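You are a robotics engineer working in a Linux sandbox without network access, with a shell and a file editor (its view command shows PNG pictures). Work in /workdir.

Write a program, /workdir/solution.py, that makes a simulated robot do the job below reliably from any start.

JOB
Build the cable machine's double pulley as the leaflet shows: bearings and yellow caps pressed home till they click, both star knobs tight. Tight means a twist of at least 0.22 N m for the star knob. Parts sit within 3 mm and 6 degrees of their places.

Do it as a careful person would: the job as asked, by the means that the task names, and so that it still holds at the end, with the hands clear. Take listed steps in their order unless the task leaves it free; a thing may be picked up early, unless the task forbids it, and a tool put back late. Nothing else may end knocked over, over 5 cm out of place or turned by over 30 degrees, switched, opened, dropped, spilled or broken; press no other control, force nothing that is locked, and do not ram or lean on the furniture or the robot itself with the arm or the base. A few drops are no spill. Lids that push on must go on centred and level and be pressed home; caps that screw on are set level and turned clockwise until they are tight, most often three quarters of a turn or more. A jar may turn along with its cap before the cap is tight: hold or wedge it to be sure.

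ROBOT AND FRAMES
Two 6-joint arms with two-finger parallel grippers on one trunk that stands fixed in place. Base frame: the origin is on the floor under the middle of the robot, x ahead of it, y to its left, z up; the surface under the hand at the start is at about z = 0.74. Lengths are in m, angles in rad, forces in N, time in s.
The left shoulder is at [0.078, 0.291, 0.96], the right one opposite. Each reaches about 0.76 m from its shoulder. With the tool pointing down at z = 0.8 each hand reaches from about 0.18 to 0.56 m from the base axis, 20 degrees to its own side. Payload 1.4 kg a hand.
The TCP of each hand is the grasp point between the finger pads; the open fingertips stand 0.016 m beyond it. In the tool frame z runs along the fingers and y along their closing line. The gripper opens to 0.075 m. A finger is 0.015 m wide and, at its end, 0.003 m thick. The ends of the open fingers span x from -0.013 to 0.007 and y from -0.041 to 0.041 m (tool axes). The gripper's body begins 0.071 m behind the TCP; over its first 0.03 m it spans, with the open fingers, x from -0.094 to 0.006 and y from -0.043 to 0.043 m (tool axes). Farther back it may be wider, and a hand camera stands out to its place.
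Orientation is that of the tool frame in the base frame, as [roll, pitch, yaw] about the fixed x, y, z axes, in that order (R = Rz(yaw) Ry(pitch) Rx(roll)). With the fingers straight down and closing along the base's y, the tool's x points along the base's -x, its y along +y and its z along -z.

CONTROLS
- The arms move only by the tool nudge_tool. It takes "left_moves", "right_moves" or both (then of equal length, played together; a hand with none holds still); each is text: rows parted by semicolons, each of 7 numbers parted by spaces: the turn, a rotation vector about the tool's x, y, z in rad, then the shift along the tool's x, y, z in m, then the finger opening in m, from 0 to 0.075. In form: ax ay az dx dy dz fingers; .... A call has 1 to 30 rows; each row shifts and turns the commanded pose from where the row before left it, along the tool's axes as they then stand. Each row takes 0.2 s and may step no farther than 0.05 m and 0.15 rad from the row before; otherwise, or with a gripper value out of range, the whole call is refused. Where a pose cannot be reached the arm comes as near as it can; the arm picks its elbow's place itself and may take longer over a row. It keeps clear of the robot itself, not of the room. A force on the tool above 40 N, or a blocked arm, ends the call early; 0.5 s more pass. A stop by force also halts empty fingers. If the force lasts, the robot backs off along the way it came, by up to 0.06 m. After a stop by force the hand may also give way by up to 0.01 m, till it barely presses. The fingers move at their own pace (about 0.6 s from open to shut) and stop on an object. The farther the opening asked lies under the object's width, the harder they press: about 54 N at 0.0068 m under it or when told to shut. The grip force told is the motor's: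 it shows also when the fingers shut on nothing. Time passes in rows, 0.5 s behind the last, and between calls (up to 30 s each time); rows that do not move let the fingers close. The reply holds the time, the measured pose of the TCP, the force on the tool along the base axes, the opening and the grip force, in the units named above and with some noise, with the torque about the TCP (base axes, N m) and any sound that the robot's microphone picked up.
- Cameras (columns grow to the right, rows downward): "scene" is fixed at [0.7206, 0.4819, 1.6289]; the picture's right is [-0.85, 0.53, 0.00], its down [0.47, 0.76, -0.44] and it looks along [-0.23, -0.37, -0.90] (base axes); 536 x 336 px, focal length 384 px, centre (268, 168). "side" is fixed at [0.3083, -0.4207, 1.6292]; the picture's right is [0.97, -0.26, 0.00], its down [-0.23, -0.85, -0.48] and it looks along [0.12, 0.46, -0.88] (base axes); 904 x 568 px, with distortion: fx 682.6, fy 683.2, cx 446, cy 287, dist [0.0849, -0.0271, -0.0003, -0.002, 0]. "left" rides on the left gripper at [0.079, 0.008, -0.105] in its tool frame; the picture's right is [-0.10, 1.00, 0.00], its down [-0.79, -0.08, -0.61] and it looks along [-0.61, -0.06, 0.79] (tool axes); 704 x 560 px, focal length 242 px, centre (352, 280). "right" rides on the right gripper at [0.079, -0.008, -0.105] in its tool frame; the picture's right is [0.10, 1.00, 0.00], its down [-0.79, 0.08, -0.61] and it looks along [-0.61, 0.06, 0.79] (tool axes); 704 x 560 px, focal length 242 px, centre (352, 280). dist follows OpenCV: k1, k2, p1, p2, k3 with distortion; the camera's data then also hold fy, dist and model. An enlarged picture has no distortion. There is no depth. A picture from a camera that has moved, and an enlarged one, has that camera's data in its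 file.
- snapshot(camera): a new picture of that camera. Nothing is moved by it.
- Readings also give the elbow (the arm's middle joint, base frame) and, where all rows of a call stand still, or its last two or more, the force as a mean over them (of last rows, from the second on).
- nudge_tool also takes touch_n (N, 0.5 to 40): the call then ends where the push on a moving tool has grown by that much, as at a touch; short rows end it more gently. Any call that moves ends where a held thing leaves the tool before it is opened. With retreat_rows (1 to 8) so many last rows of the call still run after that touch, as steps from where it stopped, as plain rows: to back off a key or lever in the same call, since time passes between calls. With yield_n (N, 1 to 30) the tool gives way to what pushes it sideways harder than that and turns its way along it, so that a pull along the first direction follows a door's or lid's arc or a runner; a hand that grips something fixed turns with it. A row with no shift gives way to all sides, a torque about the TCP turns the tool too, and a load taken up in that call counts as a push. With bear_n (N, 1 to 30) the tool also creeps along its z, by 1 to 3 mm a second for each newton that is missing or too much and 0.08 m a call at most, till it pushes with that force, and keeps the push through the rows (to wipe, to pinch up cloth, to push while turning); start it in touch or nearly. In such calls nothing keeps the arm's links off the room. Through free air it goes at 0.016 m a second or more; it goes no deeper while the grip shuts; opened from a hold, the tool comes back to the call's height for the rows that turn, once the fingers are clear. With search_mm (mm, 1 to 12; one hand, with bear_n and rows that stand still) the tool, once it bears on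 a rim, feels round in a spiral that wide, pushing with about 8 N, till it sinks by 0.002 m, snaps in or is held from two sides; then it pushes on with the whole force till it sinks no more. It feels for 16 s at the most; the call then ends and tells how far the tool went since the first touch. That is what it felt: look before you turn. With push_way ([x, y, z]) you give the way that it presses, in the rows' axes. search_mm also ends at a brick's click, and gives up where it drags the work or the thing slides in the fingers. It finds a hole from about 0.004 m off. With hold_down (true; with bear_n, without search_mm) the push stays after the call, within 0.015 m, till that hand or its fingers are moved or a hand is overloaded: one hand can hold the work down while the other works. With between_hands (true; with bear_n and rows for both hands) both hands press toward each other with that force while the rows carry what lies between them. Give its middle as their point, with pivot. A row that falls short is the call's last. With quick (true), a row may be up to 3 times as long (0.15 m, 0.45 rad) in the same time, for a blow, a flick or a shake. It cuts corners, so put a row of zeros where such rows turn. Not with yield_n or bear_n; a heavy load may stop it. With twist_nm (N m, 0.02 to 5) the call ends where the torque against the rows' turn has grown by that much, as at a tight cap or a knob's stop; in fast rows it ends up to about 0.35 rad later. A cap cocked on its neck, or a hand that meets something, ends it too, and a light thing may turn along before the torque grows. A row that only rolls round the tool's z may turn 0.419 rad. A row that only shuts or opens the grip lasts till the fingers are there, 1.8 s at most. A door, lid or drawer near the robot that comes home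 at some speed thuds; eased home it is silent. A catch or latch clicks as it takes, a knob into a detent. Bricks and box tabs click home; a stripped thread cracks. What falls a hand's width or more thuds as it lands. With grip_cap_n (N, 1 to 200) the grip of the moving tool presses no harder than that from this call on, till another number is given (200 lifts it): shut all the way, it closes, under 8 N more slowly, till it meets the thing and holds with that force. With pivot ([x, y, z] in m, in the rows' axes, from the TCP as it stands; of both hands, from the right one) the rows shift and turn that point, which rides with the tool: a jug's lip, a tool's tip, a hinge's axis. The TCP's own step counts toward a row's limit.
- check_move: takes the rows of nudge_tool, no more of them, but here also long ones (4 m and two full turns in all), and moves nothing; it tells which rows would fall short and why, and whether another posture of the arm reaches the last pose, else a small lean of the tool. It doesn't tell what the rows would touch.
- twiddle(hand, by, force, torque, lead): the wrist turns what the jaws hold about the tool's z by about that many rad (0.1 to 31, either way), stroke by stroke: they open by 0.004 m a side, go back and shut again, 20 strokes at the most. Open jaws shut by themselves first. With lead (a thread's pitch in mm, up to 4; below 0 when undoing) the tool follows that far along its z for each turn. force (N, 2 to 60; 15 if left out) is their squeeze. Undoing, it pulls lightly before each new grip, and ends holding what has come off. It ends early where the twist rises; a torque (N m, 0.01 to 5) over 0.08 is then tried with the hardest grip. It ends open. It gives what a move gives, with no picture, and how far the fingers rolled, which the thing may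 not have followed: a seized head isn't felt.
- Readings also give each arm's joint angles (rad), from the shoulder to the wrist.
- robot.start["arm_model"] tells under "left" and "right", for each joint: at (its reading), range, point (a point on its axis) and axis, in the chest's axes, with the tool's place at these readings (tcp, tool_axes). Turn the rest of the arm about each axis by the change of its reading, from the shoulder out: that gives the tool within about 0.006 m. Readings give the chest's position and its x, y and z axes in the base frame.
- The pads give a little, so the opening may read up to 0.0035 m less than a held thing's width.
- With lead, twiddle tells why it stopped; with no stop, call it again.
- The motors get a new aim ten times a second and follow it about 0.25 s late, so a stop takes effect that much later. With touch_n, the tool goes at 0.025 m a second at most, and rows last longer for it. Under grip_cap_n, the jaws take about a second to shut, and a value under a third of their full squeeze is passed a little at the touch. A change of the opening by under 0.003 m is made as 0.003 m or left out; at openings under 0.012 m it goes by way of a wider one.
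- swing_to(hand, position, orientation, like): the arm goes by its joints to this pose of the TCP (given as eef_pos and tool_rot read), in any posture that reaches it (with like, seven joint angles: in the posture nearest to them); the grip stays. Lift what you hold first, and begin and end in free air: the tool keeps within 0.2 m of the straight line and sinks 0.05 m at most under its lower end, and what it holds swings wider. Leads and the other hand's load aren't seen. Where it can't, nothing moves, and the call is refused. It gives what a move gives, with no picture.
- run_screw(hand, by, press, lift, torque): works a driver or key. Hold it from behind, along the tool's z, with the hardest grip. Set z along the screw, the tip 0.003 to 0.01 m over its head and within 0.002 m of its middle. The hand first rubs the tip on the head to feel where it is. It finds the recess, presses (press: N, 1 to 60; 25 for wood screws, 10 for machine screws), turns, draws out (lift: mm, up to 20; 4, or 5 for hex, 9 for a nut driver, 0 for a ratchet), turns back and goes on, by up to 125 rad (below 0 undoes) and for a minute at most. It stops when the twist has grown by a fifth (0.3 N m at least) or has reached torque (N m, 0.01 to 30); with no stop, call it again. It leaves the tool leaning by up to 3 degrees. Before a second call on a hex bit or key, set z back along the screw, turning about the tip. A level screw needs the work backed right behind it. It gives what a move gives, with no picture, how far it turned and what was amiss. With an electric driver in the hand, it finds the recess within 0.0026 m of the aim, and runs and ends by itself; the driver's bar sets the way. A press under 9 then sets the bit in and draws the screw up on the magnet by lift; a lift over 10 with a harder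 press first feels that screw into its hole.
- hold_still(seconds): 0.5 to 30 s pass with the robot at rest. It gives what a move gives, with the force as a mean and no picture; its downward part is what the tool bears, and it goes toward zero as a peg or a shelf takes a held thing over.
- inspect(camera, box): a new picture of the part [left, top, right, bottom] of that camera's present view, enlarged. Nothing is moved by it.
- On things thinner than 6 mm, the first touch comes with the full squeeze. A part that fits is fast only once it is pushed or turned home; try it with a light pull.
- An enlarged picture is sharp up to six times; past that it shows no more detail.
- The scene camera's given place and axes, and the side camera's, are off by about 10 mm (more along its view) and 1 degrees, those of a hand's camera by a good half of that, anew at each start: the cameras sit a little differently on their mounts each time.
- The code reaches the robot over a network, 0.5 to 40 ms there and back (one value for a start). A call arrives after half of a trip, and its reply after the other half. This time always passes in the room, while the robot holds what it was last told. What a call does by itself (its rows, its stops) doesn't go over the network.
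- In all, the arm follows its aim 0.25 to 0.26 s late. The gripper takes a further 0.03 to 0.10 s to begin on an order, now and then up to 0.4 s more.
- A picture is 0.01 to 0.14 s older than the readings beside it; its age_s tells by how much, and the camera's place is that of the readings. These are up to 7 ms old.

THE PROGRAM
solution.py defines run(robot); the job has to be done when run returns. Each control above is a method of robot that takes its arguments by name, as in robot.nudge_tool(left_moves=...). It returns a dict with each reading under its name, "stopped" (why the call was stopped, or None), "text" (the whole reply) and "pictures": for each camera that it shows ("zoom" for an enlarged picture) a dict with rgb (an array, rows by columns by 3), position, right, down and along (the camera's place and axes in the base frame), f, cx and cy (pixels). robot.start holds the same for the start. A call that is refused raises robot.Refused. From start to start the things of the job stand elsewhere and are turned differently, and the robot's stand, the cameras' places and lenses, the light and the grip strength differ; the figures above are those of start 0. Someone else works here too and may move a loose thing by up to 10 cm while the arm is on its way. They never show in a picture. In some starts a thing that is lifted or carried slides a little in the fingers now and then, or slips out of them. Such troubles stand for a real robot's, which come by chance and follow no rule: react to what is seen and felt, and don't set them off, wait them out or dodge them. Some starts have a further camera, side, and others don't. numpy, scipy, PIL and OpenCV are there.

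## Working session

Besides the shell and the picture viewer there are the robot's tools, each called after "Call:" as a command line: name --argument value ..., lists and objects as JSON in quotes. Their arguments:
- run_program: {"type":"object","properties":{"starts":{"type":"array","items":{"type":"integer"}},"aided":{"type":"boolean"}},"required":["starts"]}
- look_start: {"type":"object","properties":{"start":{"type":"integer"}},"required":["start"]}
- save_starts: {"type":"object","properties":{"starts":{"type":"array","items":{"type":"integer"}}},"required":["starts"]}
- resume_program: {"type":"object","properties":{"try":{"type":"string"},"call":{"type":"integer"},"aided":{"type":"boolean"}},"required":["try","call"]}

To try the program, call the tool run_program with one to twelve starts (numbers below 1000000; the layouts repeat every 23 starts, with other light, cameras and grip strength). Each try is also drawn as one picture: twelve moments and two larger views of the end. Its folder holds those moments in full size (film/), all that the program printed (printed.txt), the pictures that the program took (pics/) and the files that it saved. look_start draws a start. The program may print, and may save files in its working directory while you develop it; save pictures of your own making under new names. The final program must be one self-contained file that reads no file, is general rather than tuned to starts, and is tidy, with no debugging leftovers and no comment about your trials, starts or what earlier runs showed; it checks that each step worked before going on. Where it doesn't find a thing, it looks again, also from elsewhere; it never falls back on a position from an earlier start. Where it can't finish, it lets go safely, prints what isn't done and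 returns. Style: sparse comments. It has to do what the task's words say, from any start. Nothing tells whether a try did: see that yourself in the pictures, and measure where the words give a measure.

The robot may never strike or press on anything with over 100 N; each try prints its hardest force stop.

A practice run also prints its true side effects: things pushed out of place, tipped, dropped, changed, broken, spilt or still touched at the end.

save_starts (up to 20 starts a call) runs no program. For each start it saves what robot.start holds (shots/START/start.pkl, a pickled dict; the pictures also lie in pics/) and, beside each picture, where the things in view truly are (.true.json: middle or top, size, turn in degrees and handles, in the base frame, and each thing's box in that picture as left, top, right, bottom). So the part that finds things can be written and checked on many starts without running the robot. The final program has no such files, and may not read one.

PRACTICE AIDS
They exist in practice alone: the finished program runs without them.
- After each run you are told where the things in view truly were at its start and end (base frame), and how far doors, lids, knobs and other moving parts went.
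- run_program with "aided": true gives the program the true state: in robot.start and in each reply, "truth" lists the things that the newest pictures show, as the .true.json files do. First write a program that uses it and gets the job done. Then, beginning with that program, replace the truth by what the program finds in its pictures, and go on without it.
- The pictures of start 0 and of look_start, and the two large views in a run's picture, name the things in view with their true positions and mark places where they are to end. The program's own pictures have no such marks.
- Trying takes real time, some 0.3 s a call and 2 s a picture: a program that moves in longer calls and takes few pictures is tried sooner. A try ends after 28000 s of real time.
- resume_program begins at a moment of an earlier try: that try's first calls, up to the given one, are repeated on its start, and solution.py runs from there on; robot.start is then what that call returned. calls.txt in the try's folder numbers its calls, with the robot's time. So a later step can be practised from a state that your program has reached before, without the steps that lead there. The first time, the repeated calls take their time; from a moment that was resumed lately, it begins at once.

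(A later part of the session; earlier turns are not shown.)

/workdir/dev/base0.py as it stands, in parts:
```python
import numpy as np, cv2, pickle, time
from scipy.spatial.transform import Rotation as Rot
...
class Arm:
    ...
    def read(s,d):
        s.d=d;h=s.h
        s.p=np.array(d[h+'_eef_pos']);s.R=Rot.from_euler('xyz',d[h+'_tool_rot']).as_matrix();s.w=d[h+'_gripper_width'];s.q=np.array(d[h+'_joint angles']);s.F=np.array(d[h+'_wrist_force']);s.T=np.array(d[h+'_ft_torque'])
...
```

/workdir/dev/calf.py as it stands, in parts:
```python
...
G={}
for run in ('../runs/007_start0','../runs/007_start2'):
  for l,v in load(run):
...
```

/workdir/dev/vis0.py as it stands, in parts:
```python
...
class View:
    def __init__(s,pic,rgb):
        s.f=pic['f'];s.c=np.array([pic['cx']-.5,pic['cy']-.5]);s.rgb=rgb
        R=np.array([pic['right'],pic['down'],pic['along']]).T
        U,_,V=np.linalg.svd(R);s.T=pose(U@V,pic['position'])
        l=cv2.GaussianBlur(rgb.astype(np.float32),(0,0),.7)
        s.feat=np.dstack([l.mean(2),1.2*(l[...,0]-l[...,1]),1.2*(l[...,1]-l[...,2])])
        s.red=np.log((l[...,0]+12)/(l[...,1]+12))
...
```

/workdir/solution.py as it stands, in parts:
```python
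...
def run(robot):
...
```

View /workdir/pics/m.png

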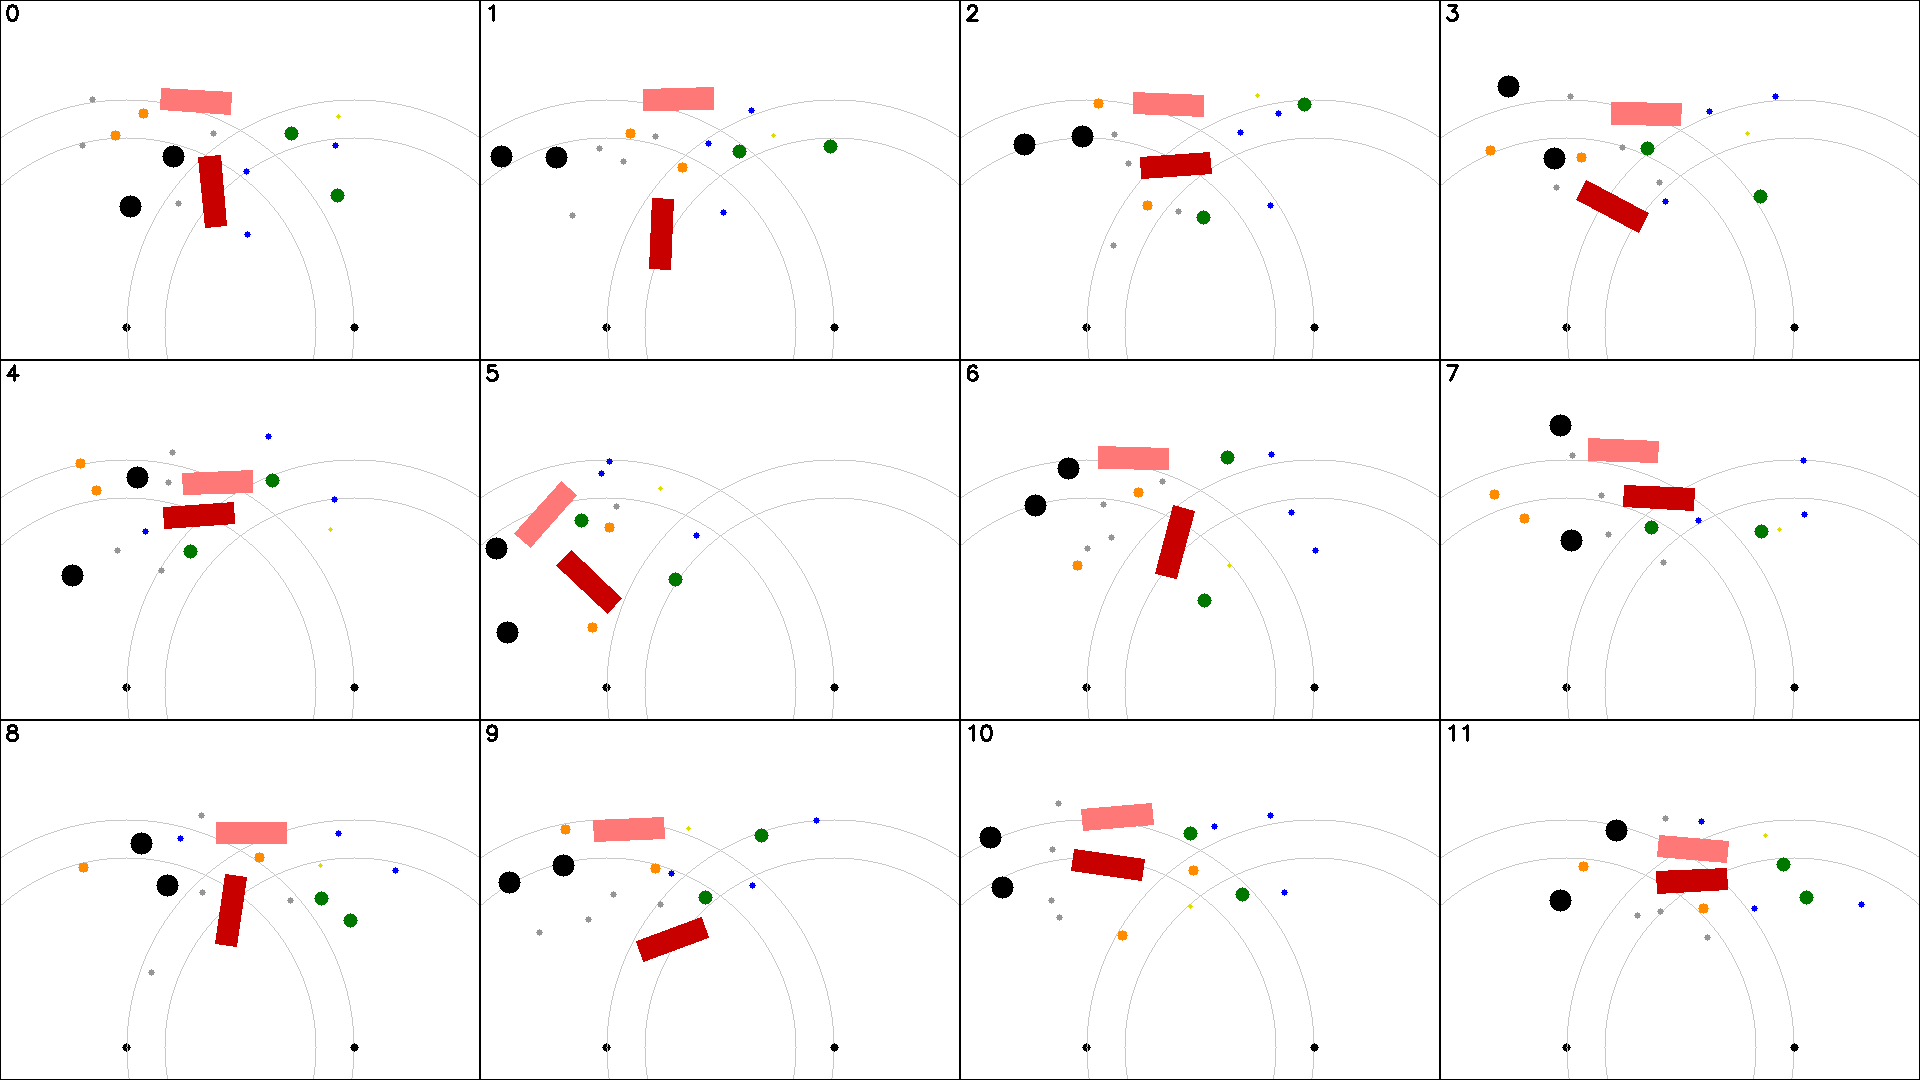

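View /workdir/pics/m2.png

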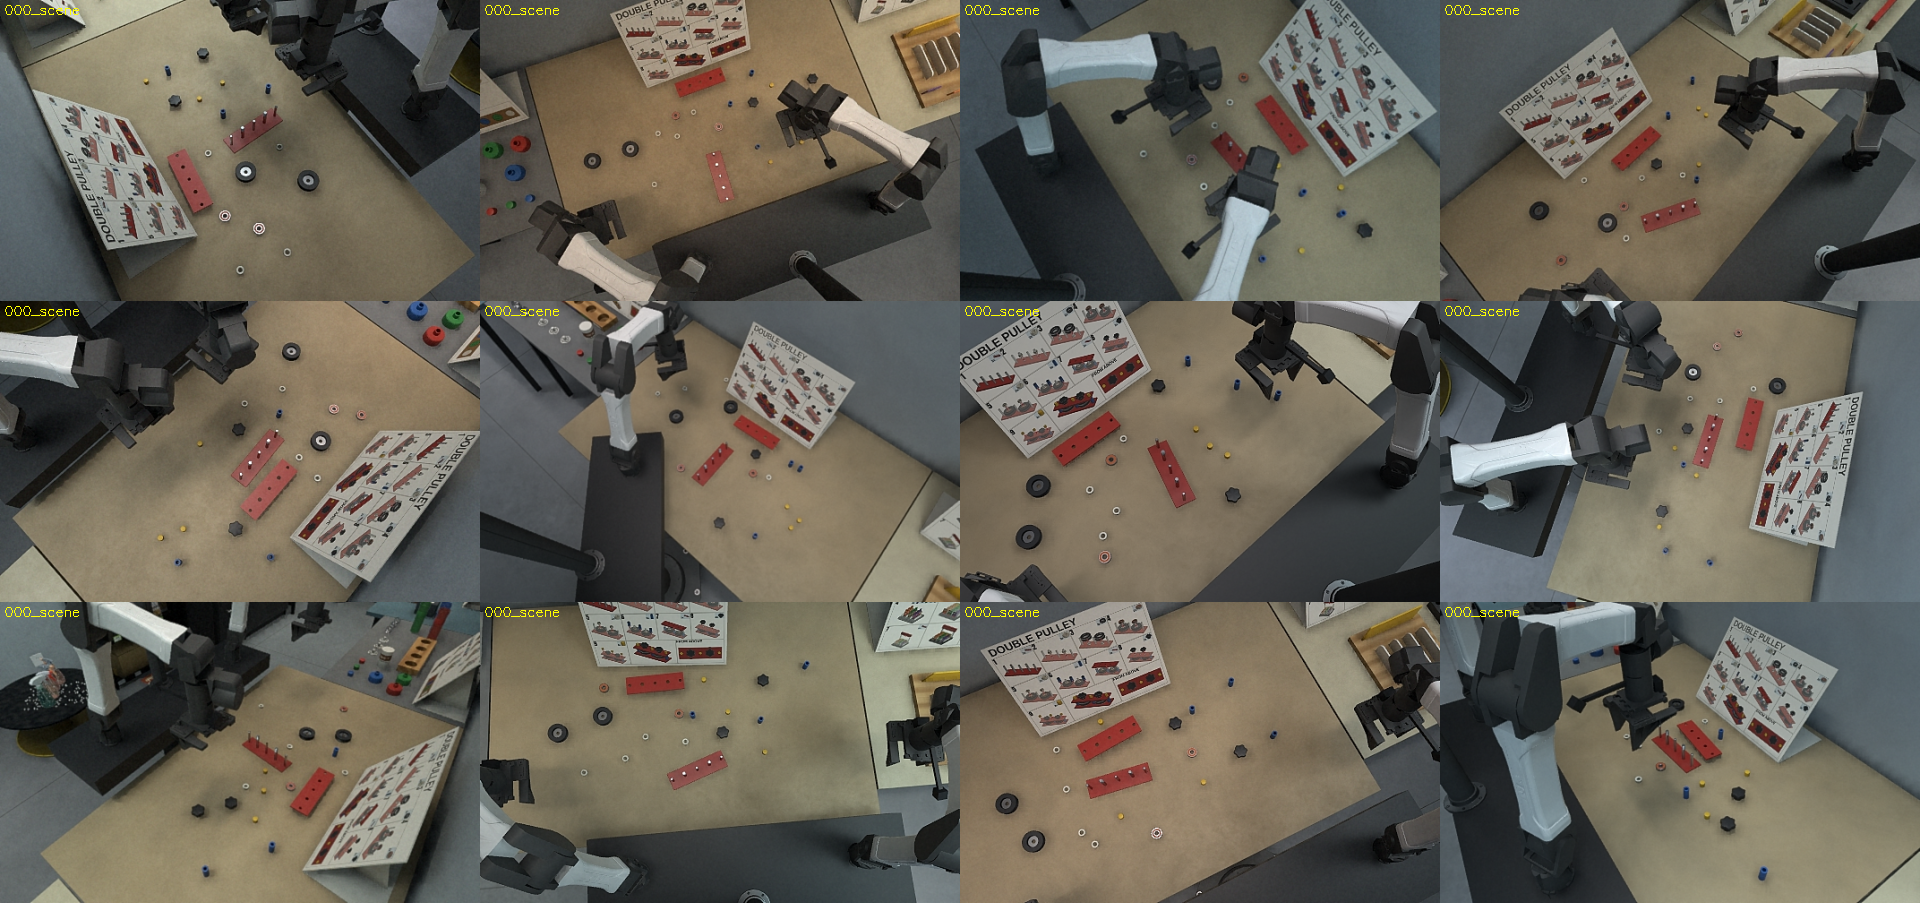

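```bash
cd /workdir/dev; cat > p1_core.py <<'E'
"""Builds the cable machine's double pulley with two soft arms and their hand cameras."""
import cv2
import numpy as np

MM = 0.001
TABLE = 0.74
UP = np.array([0.0, 0.0, 1.0])


class Failed(Exception):
    """A step did not work."""


# ---------------------------------------------------------------- geometry

def rx(a):
    c, s = np.cos(a), np.sin(a)
    return np.array([[1, 0, 0], [0, c, -s], [0, s, c]])


def ry(a):
    c, s = np.cos(a), np.sin(a)
    return np.array([[c, 0, s], [0, 1, 0], [-s, 0, c]])


def rz(a):
    c, s = np.cos(a), np.sin(a)
    return np.array([[c, -s, 0], [s, c, 0], [0, 0, 1]])


def turn(w):
    return Rotation.from_rotvec(w).as_matrix()


def rotvec(R):
    return Rotation.from_matrix(R).as_rotvec()


def pose(R=np.eye(3), p=(0, 0, 0)):
    T = np.eye(4)
    T[:3, :3], T[:3, 3] = R, p
    return T


def inv(T):
    return pose(T[:3, :3].T, -T[:3, :3].T @ T[:3, 3])


def apply(T, points):
    return np.asarray(points) @ T[:3, :3].T + T[:3, 3]


def shifted(T, by):
    return pose(T[:3, :3], T[:3, 3] + by)


def changed(T, d):
    """T turned about its own origin by d[:3] and shifted by d[3:]."""
    return pose(turn(d[:3]) @ T[:3, :3], T[:3, 3] + d[3:])


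def change(T, since):
    return np.r_[rotvec(T[:3, :3] @ since[:3, :3].T), T[:3, 3] - since[:3, 3]]


def on_table(x, y, yaw=0.0, height=0.0):
    return pose(rz(yaw), (x, y, TABLE + height))


def heading(T):
    return np.arctan2(T[1, 0], T[0, 0])


def wrap(a, period=2 * np.pi):
    return (a + period / 2) % period - period / 2


def norm(v):
    return np.linalg.norm(v, axis=-1)


# ---------------------------------------------------------------- kinematics

SIGN = {'left': 1, 'right': -1}
SHOULDER = {side: np.array([0.06, 0.3 * s, 0.96]) for side, s in SIGN.items()}
DOWN = np.diag([-1.0, 1.0, -1.0])
Q_LOW = np.array([-2.2, -1.2, 0.42, -1.47, 0.2, -1.99])
Q_HIGH = np.array([2.2, 1.95, 2.9, 1.47, 2.94, 1.99])


def chain(side, q):
    """The tool's pose, and a point and the direction of each joint axis."""
    s = SIGN[side]
    A = rz(-s * q[0])
    upper = SHOULDER[side] + A @ [0.02, 0, 0]
    elbow = upper + A @ ry(q[1]) @ [0, 0, 0.264]
    fore = elbow + A @ ry(q[1] + q[2] - np.pi / 2) @ [0.245, 0, 0.06]
    B = A @ ry(q[1] + q[2] + q[3] - np.pi)
    wrist = fore + B @ [0, 0, -0.074]
    C = B @ rx(s * (q[4] - np.pi / 2))
    R = C @ rz(s * q[5]) @ DOWN
    points = np.array([SHOULDER[side], upper, elbow, fore, wrist, wrist])
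    axes = np.array([-s * UP, A[:, 1], A[:, 1], A[:, 1], s * B[:, 0], s * C[:, 2]])
    return pose(R, wrist + R @ [0.044, 0, 0.1663]), points, axes


def fk(side, q):
    return chain(side, q)[0]


def jacobian(side, q, point=(0, 0, 0)):
    """Turn and shift of a point of the tool for each joint."""
    T, points, axes = chain(side, q)
    return np.c_[axes, np.cross(axes, apply(T, point) - points)].T


def ik(side, T):
    s = SIGN[side]
    W = apply(T, [-0.044, 0, -0.1663]) - SHOULDER[side]
    azimuth = np.arctan2(W[1], W[0])
    M = rz(-azimuth) @ T[:3, :3] @ DOWN
    pitch = np.arctan2(M[0, 2], M[2, 2])
    r = np.hypot(W[0], W[1]) - 0.02 + 0.074 * np.sin(pitch)
    z = W[2] + 0.074 * np.cos(pitch)
    a, b = 0.264, np.hypot(0.245, 0.06)
    cosine = (r * r + z * z - a * a - b * b) / (2 * a * b)
    if abs(cosine) > 1:
        return None
    bend = np.arccos(cosine)
    upper = np.arctan2(r, z) - np.arctan2(b * np.sin(bend), a + b * cosine)
    elbow = bend + np.arctan2(0.06, 0.245)
    return np.array([-s * azimuth, upper, elbow, pitch - upper - elbow + np.pi,
                     np.pi / 2 - s * np.arcsin(np.clip(M[1, 2], -1, 1)), s * np.arctan2(M[1, 0], M[1, 1])])


def gravity_load(side, q):
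    """Rough torque of the arm's own weight on each joint."""
    T, points, axes = chain(side, q)
    masses = ((1.2, (points[1] + points[2]) / 2, 2), (0.9, (points[2] + points[3]) / 2, 3),
              (0.45, points[3], 3), (0.8, apply(T, [-0.04, 0, -0.12]), 6))
    load = np.zeros(6)
    for mass, at, n in masses:
        lever = at - points[:n]
        load[:n] += 9.81 * mass * (axes[:n, 1] * lever[:, 0] - axes[:n, 0] * lever[:, 1])
    return load


def facing(yaw, tilt, roll=0.0):
    """Tool axes: fingers down, their tips swung toward yaw by tilt, closing across it."""
    return rz(yaw) @ rx(roll) @ ry(-tilt) @ DOWN


def bearing_from(side, p):
    return np.arctan2(p[1] - SHOULDER[side][1], p[0] - SHOULDER[side][0])


def nominal_mount(side):
    s = SIGN[side]
    return pose(rz(0.098 * s) @ ry(-0.6587) @ rz(np.pi / 2), (0.0792, 0.0077 * s, -0.105))


# ---------------------------------------------------------------- the hand's shape

TIP = np.array([0.006, 0.0, 0.016])


def hand_distance(P, opening):
    """Lower bound of the distance from points (tool axes) to fingers and gripper body."""
    x, y, back = P[..., 0], np.abs(P[..., 1]), TIP[2] - P[..., 2]
    out = y - opening / 2
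    thick = np.minimum(0.003 + np.maximum(0.16 * back, 0.42 * (back - 0.0135)), 0.024)
    finger = np.maximum.reduce([-back, back - 0.09, x - 0.0065, (-0.0045 - 0.86 * back - x) * 0.76,
                                -out, (out - thick) * 0.92])
    body = np.maximum.reduce([0.087 - back, back - 0.26, x - 0.0065, -0.094 - x, y - 0.046])
    return np.minimum(finger, body)
E
sed -i 's/^import numpy as np$/import numpy as np\nfrom scipy.spatial.transform import Rotation/' p1_core.py
cat > t1.py <<'E'
exec(open('/workdir/dev/p1_core.py').read())
import pickle
np.set_printoptions(precision=4,suppress=True,linewidth=170)
print(nominal_mount('left'),nominal_mount('right'))
E=[];Q=[]
for run in('007_start0','007_start2'):
  for l in pickle.load(open(f'../runs/{run}/log.pkl','rb')):
    q=np.delete(l['q'],2);T=pose(l['R'],l['p']);E.append(change(T,fk(l['h'],q)));Q.append(ik(l['h'],T)-q)
    pc=l['pic'];C=pose(np.array([pc['right'],pc['down'],pc['along']]).T,pc['position'])
    Q[-1]=np.r_[Q[-1],change(inv(fk(l['h'],q))@C,nominal_mount(l['h'])),change(inv(T)@C,nominal_mount(l['h'])),SIGN[l['h']],int(run[-1])]
Q=np.array(Q)
print(np.mean(E,0)*1e3,np.std(E,0)*1e3);print(np.mean(Q,0)[:6]*1e3,np.std(Q,0)[:6]*1e3)
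for s in(1,-1):
  for r in(0,2):
    m=(Q[:,-2]==s)&(Q[:,-1]==r);print(s,r,np.round(Q[m,6:18].mean(0)*1e3,2),np.round(Q[m,6:18].std(0)*1e3,2))
print(l['q'],l['p'],pc)
E
python3 t1.py
```

```text
[[-0.0978 -0.787  -0.6092  0.0792]
 [ 0.9952 -0.0774 -0.0599  0.0077]
 [ 0.     -0.6121  0.7908 -0.105 ]
 [ 0.      0.      0.      1.    ]] [[ 0.0978 -0.787  -0.6092  0.0792]
 [ 0.9952  0.0774  0.0599 -0.0077]
 [ 0.     -0.6121  0.7908 -0.105 ]
 [ 0.      0.      0.      1.    ]]
[ 0.0381 -0.0194 -0.0104 -0.0101  0.0039 -0.026 ] [1.004  1.0472 0.9985 0.264  0.3011 0.2979]
[ 0.0099  0.0421 -0.0262 -0.0283  0.0114  0.2427] [0.6308 1.0314 1.7676 1.6361 0.9317 0.829 ]
1 0 [-0.52  0.82 -0.77  0.1  -0.03  0.61 -0.59  0.75 -0.44  0.06  0.    0.54] [0.82 0.99 0.78 0.25 0.19 0.21 0.9  0.57 0.6  0.13 0.17 0.13]
1 2 [ 0.92 -1.21  0.34  0.05 -0.02  0.64  0.95 -1.01  0.4   0.05  0.02  0.61] [0.98 1.07 0.79 0.25 0.22 0.24 0.92 0.89 0.62 0.17 0.19 0.1 ]
-1 0 [-1.16 -0.35  0.61 -0.12 -0.04 -1.02 -1.25 -0.05  0.35 -0.09 -0.07 -1.02] [0.57 1.18 0.82 0.18 0.2  0.22 0.73 0.84 0.53 0.15 0.2  0.16]
-1 2 [ 1.37  0.34  0.97 -0.09 -0.09 -0.86  1.4   0.1   0.8  -0.05 -0.09 -0.9 ] [0.57 0.98 0.62 0.25 0.22 0.21 0.62 0.96 0.62 0.16 0.18 0.17]
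[ 0.937  1.162  0.     0.735  0.99   1.562 -0.003] [0.3736 0.1293 0.7994] {'position': array([0.3197, 0.0407, 0.8819]), 'right': array([-0.8607,  0.5088, -0.018 ]), 'down': array([0.2993, 0.534 , 0.7908]), 'along': array([ 0.412 ,  0.6752, -0.6119]), 'f': 967.1, 'cx': 348.0, 'cy': 500.0, 'age_s': 0.02}
```

```bash
cd /workdir/runs; python3 - <<'E'
import cv2,numpy as np
def cr(f,x,y,w):
    i=cv2.imread(f)[max(0,y-w):y+w,max(0,x-w):x+w]; o=cv2.resize(i,(480,480),interpolation=cv2.INTER_CUBIC); return np.uint8(255*(o/255.)**.65)
a='007_start0/';b='007_start2/'
o=np.hstack([cr(a+'spacerl1.png',375,317,70),cr(a+'bearingl1.png',363,320,105),cr(a+'sheavel1.png',367,290,190),cr(a+'sleevel1.png',332,400,70)])
o2=np.hstack([cr(a+'capr1.png',362,270,75),cr(a+'knobr1.png',375,290,130),cr(a+'knobr2.png',368,280,130),cr(b+'sheavel1.png',352,280,230)])
o3=np.hstack([cr(b+f+'.png',352,280,170) for f in('spacerl1','spacerr2','bearingl1','bearingr1')])
cv2.imwrite('/workdir/pics/m.png',np.vstack([o,o2,o3]))
E
```

```text
(no output)
```

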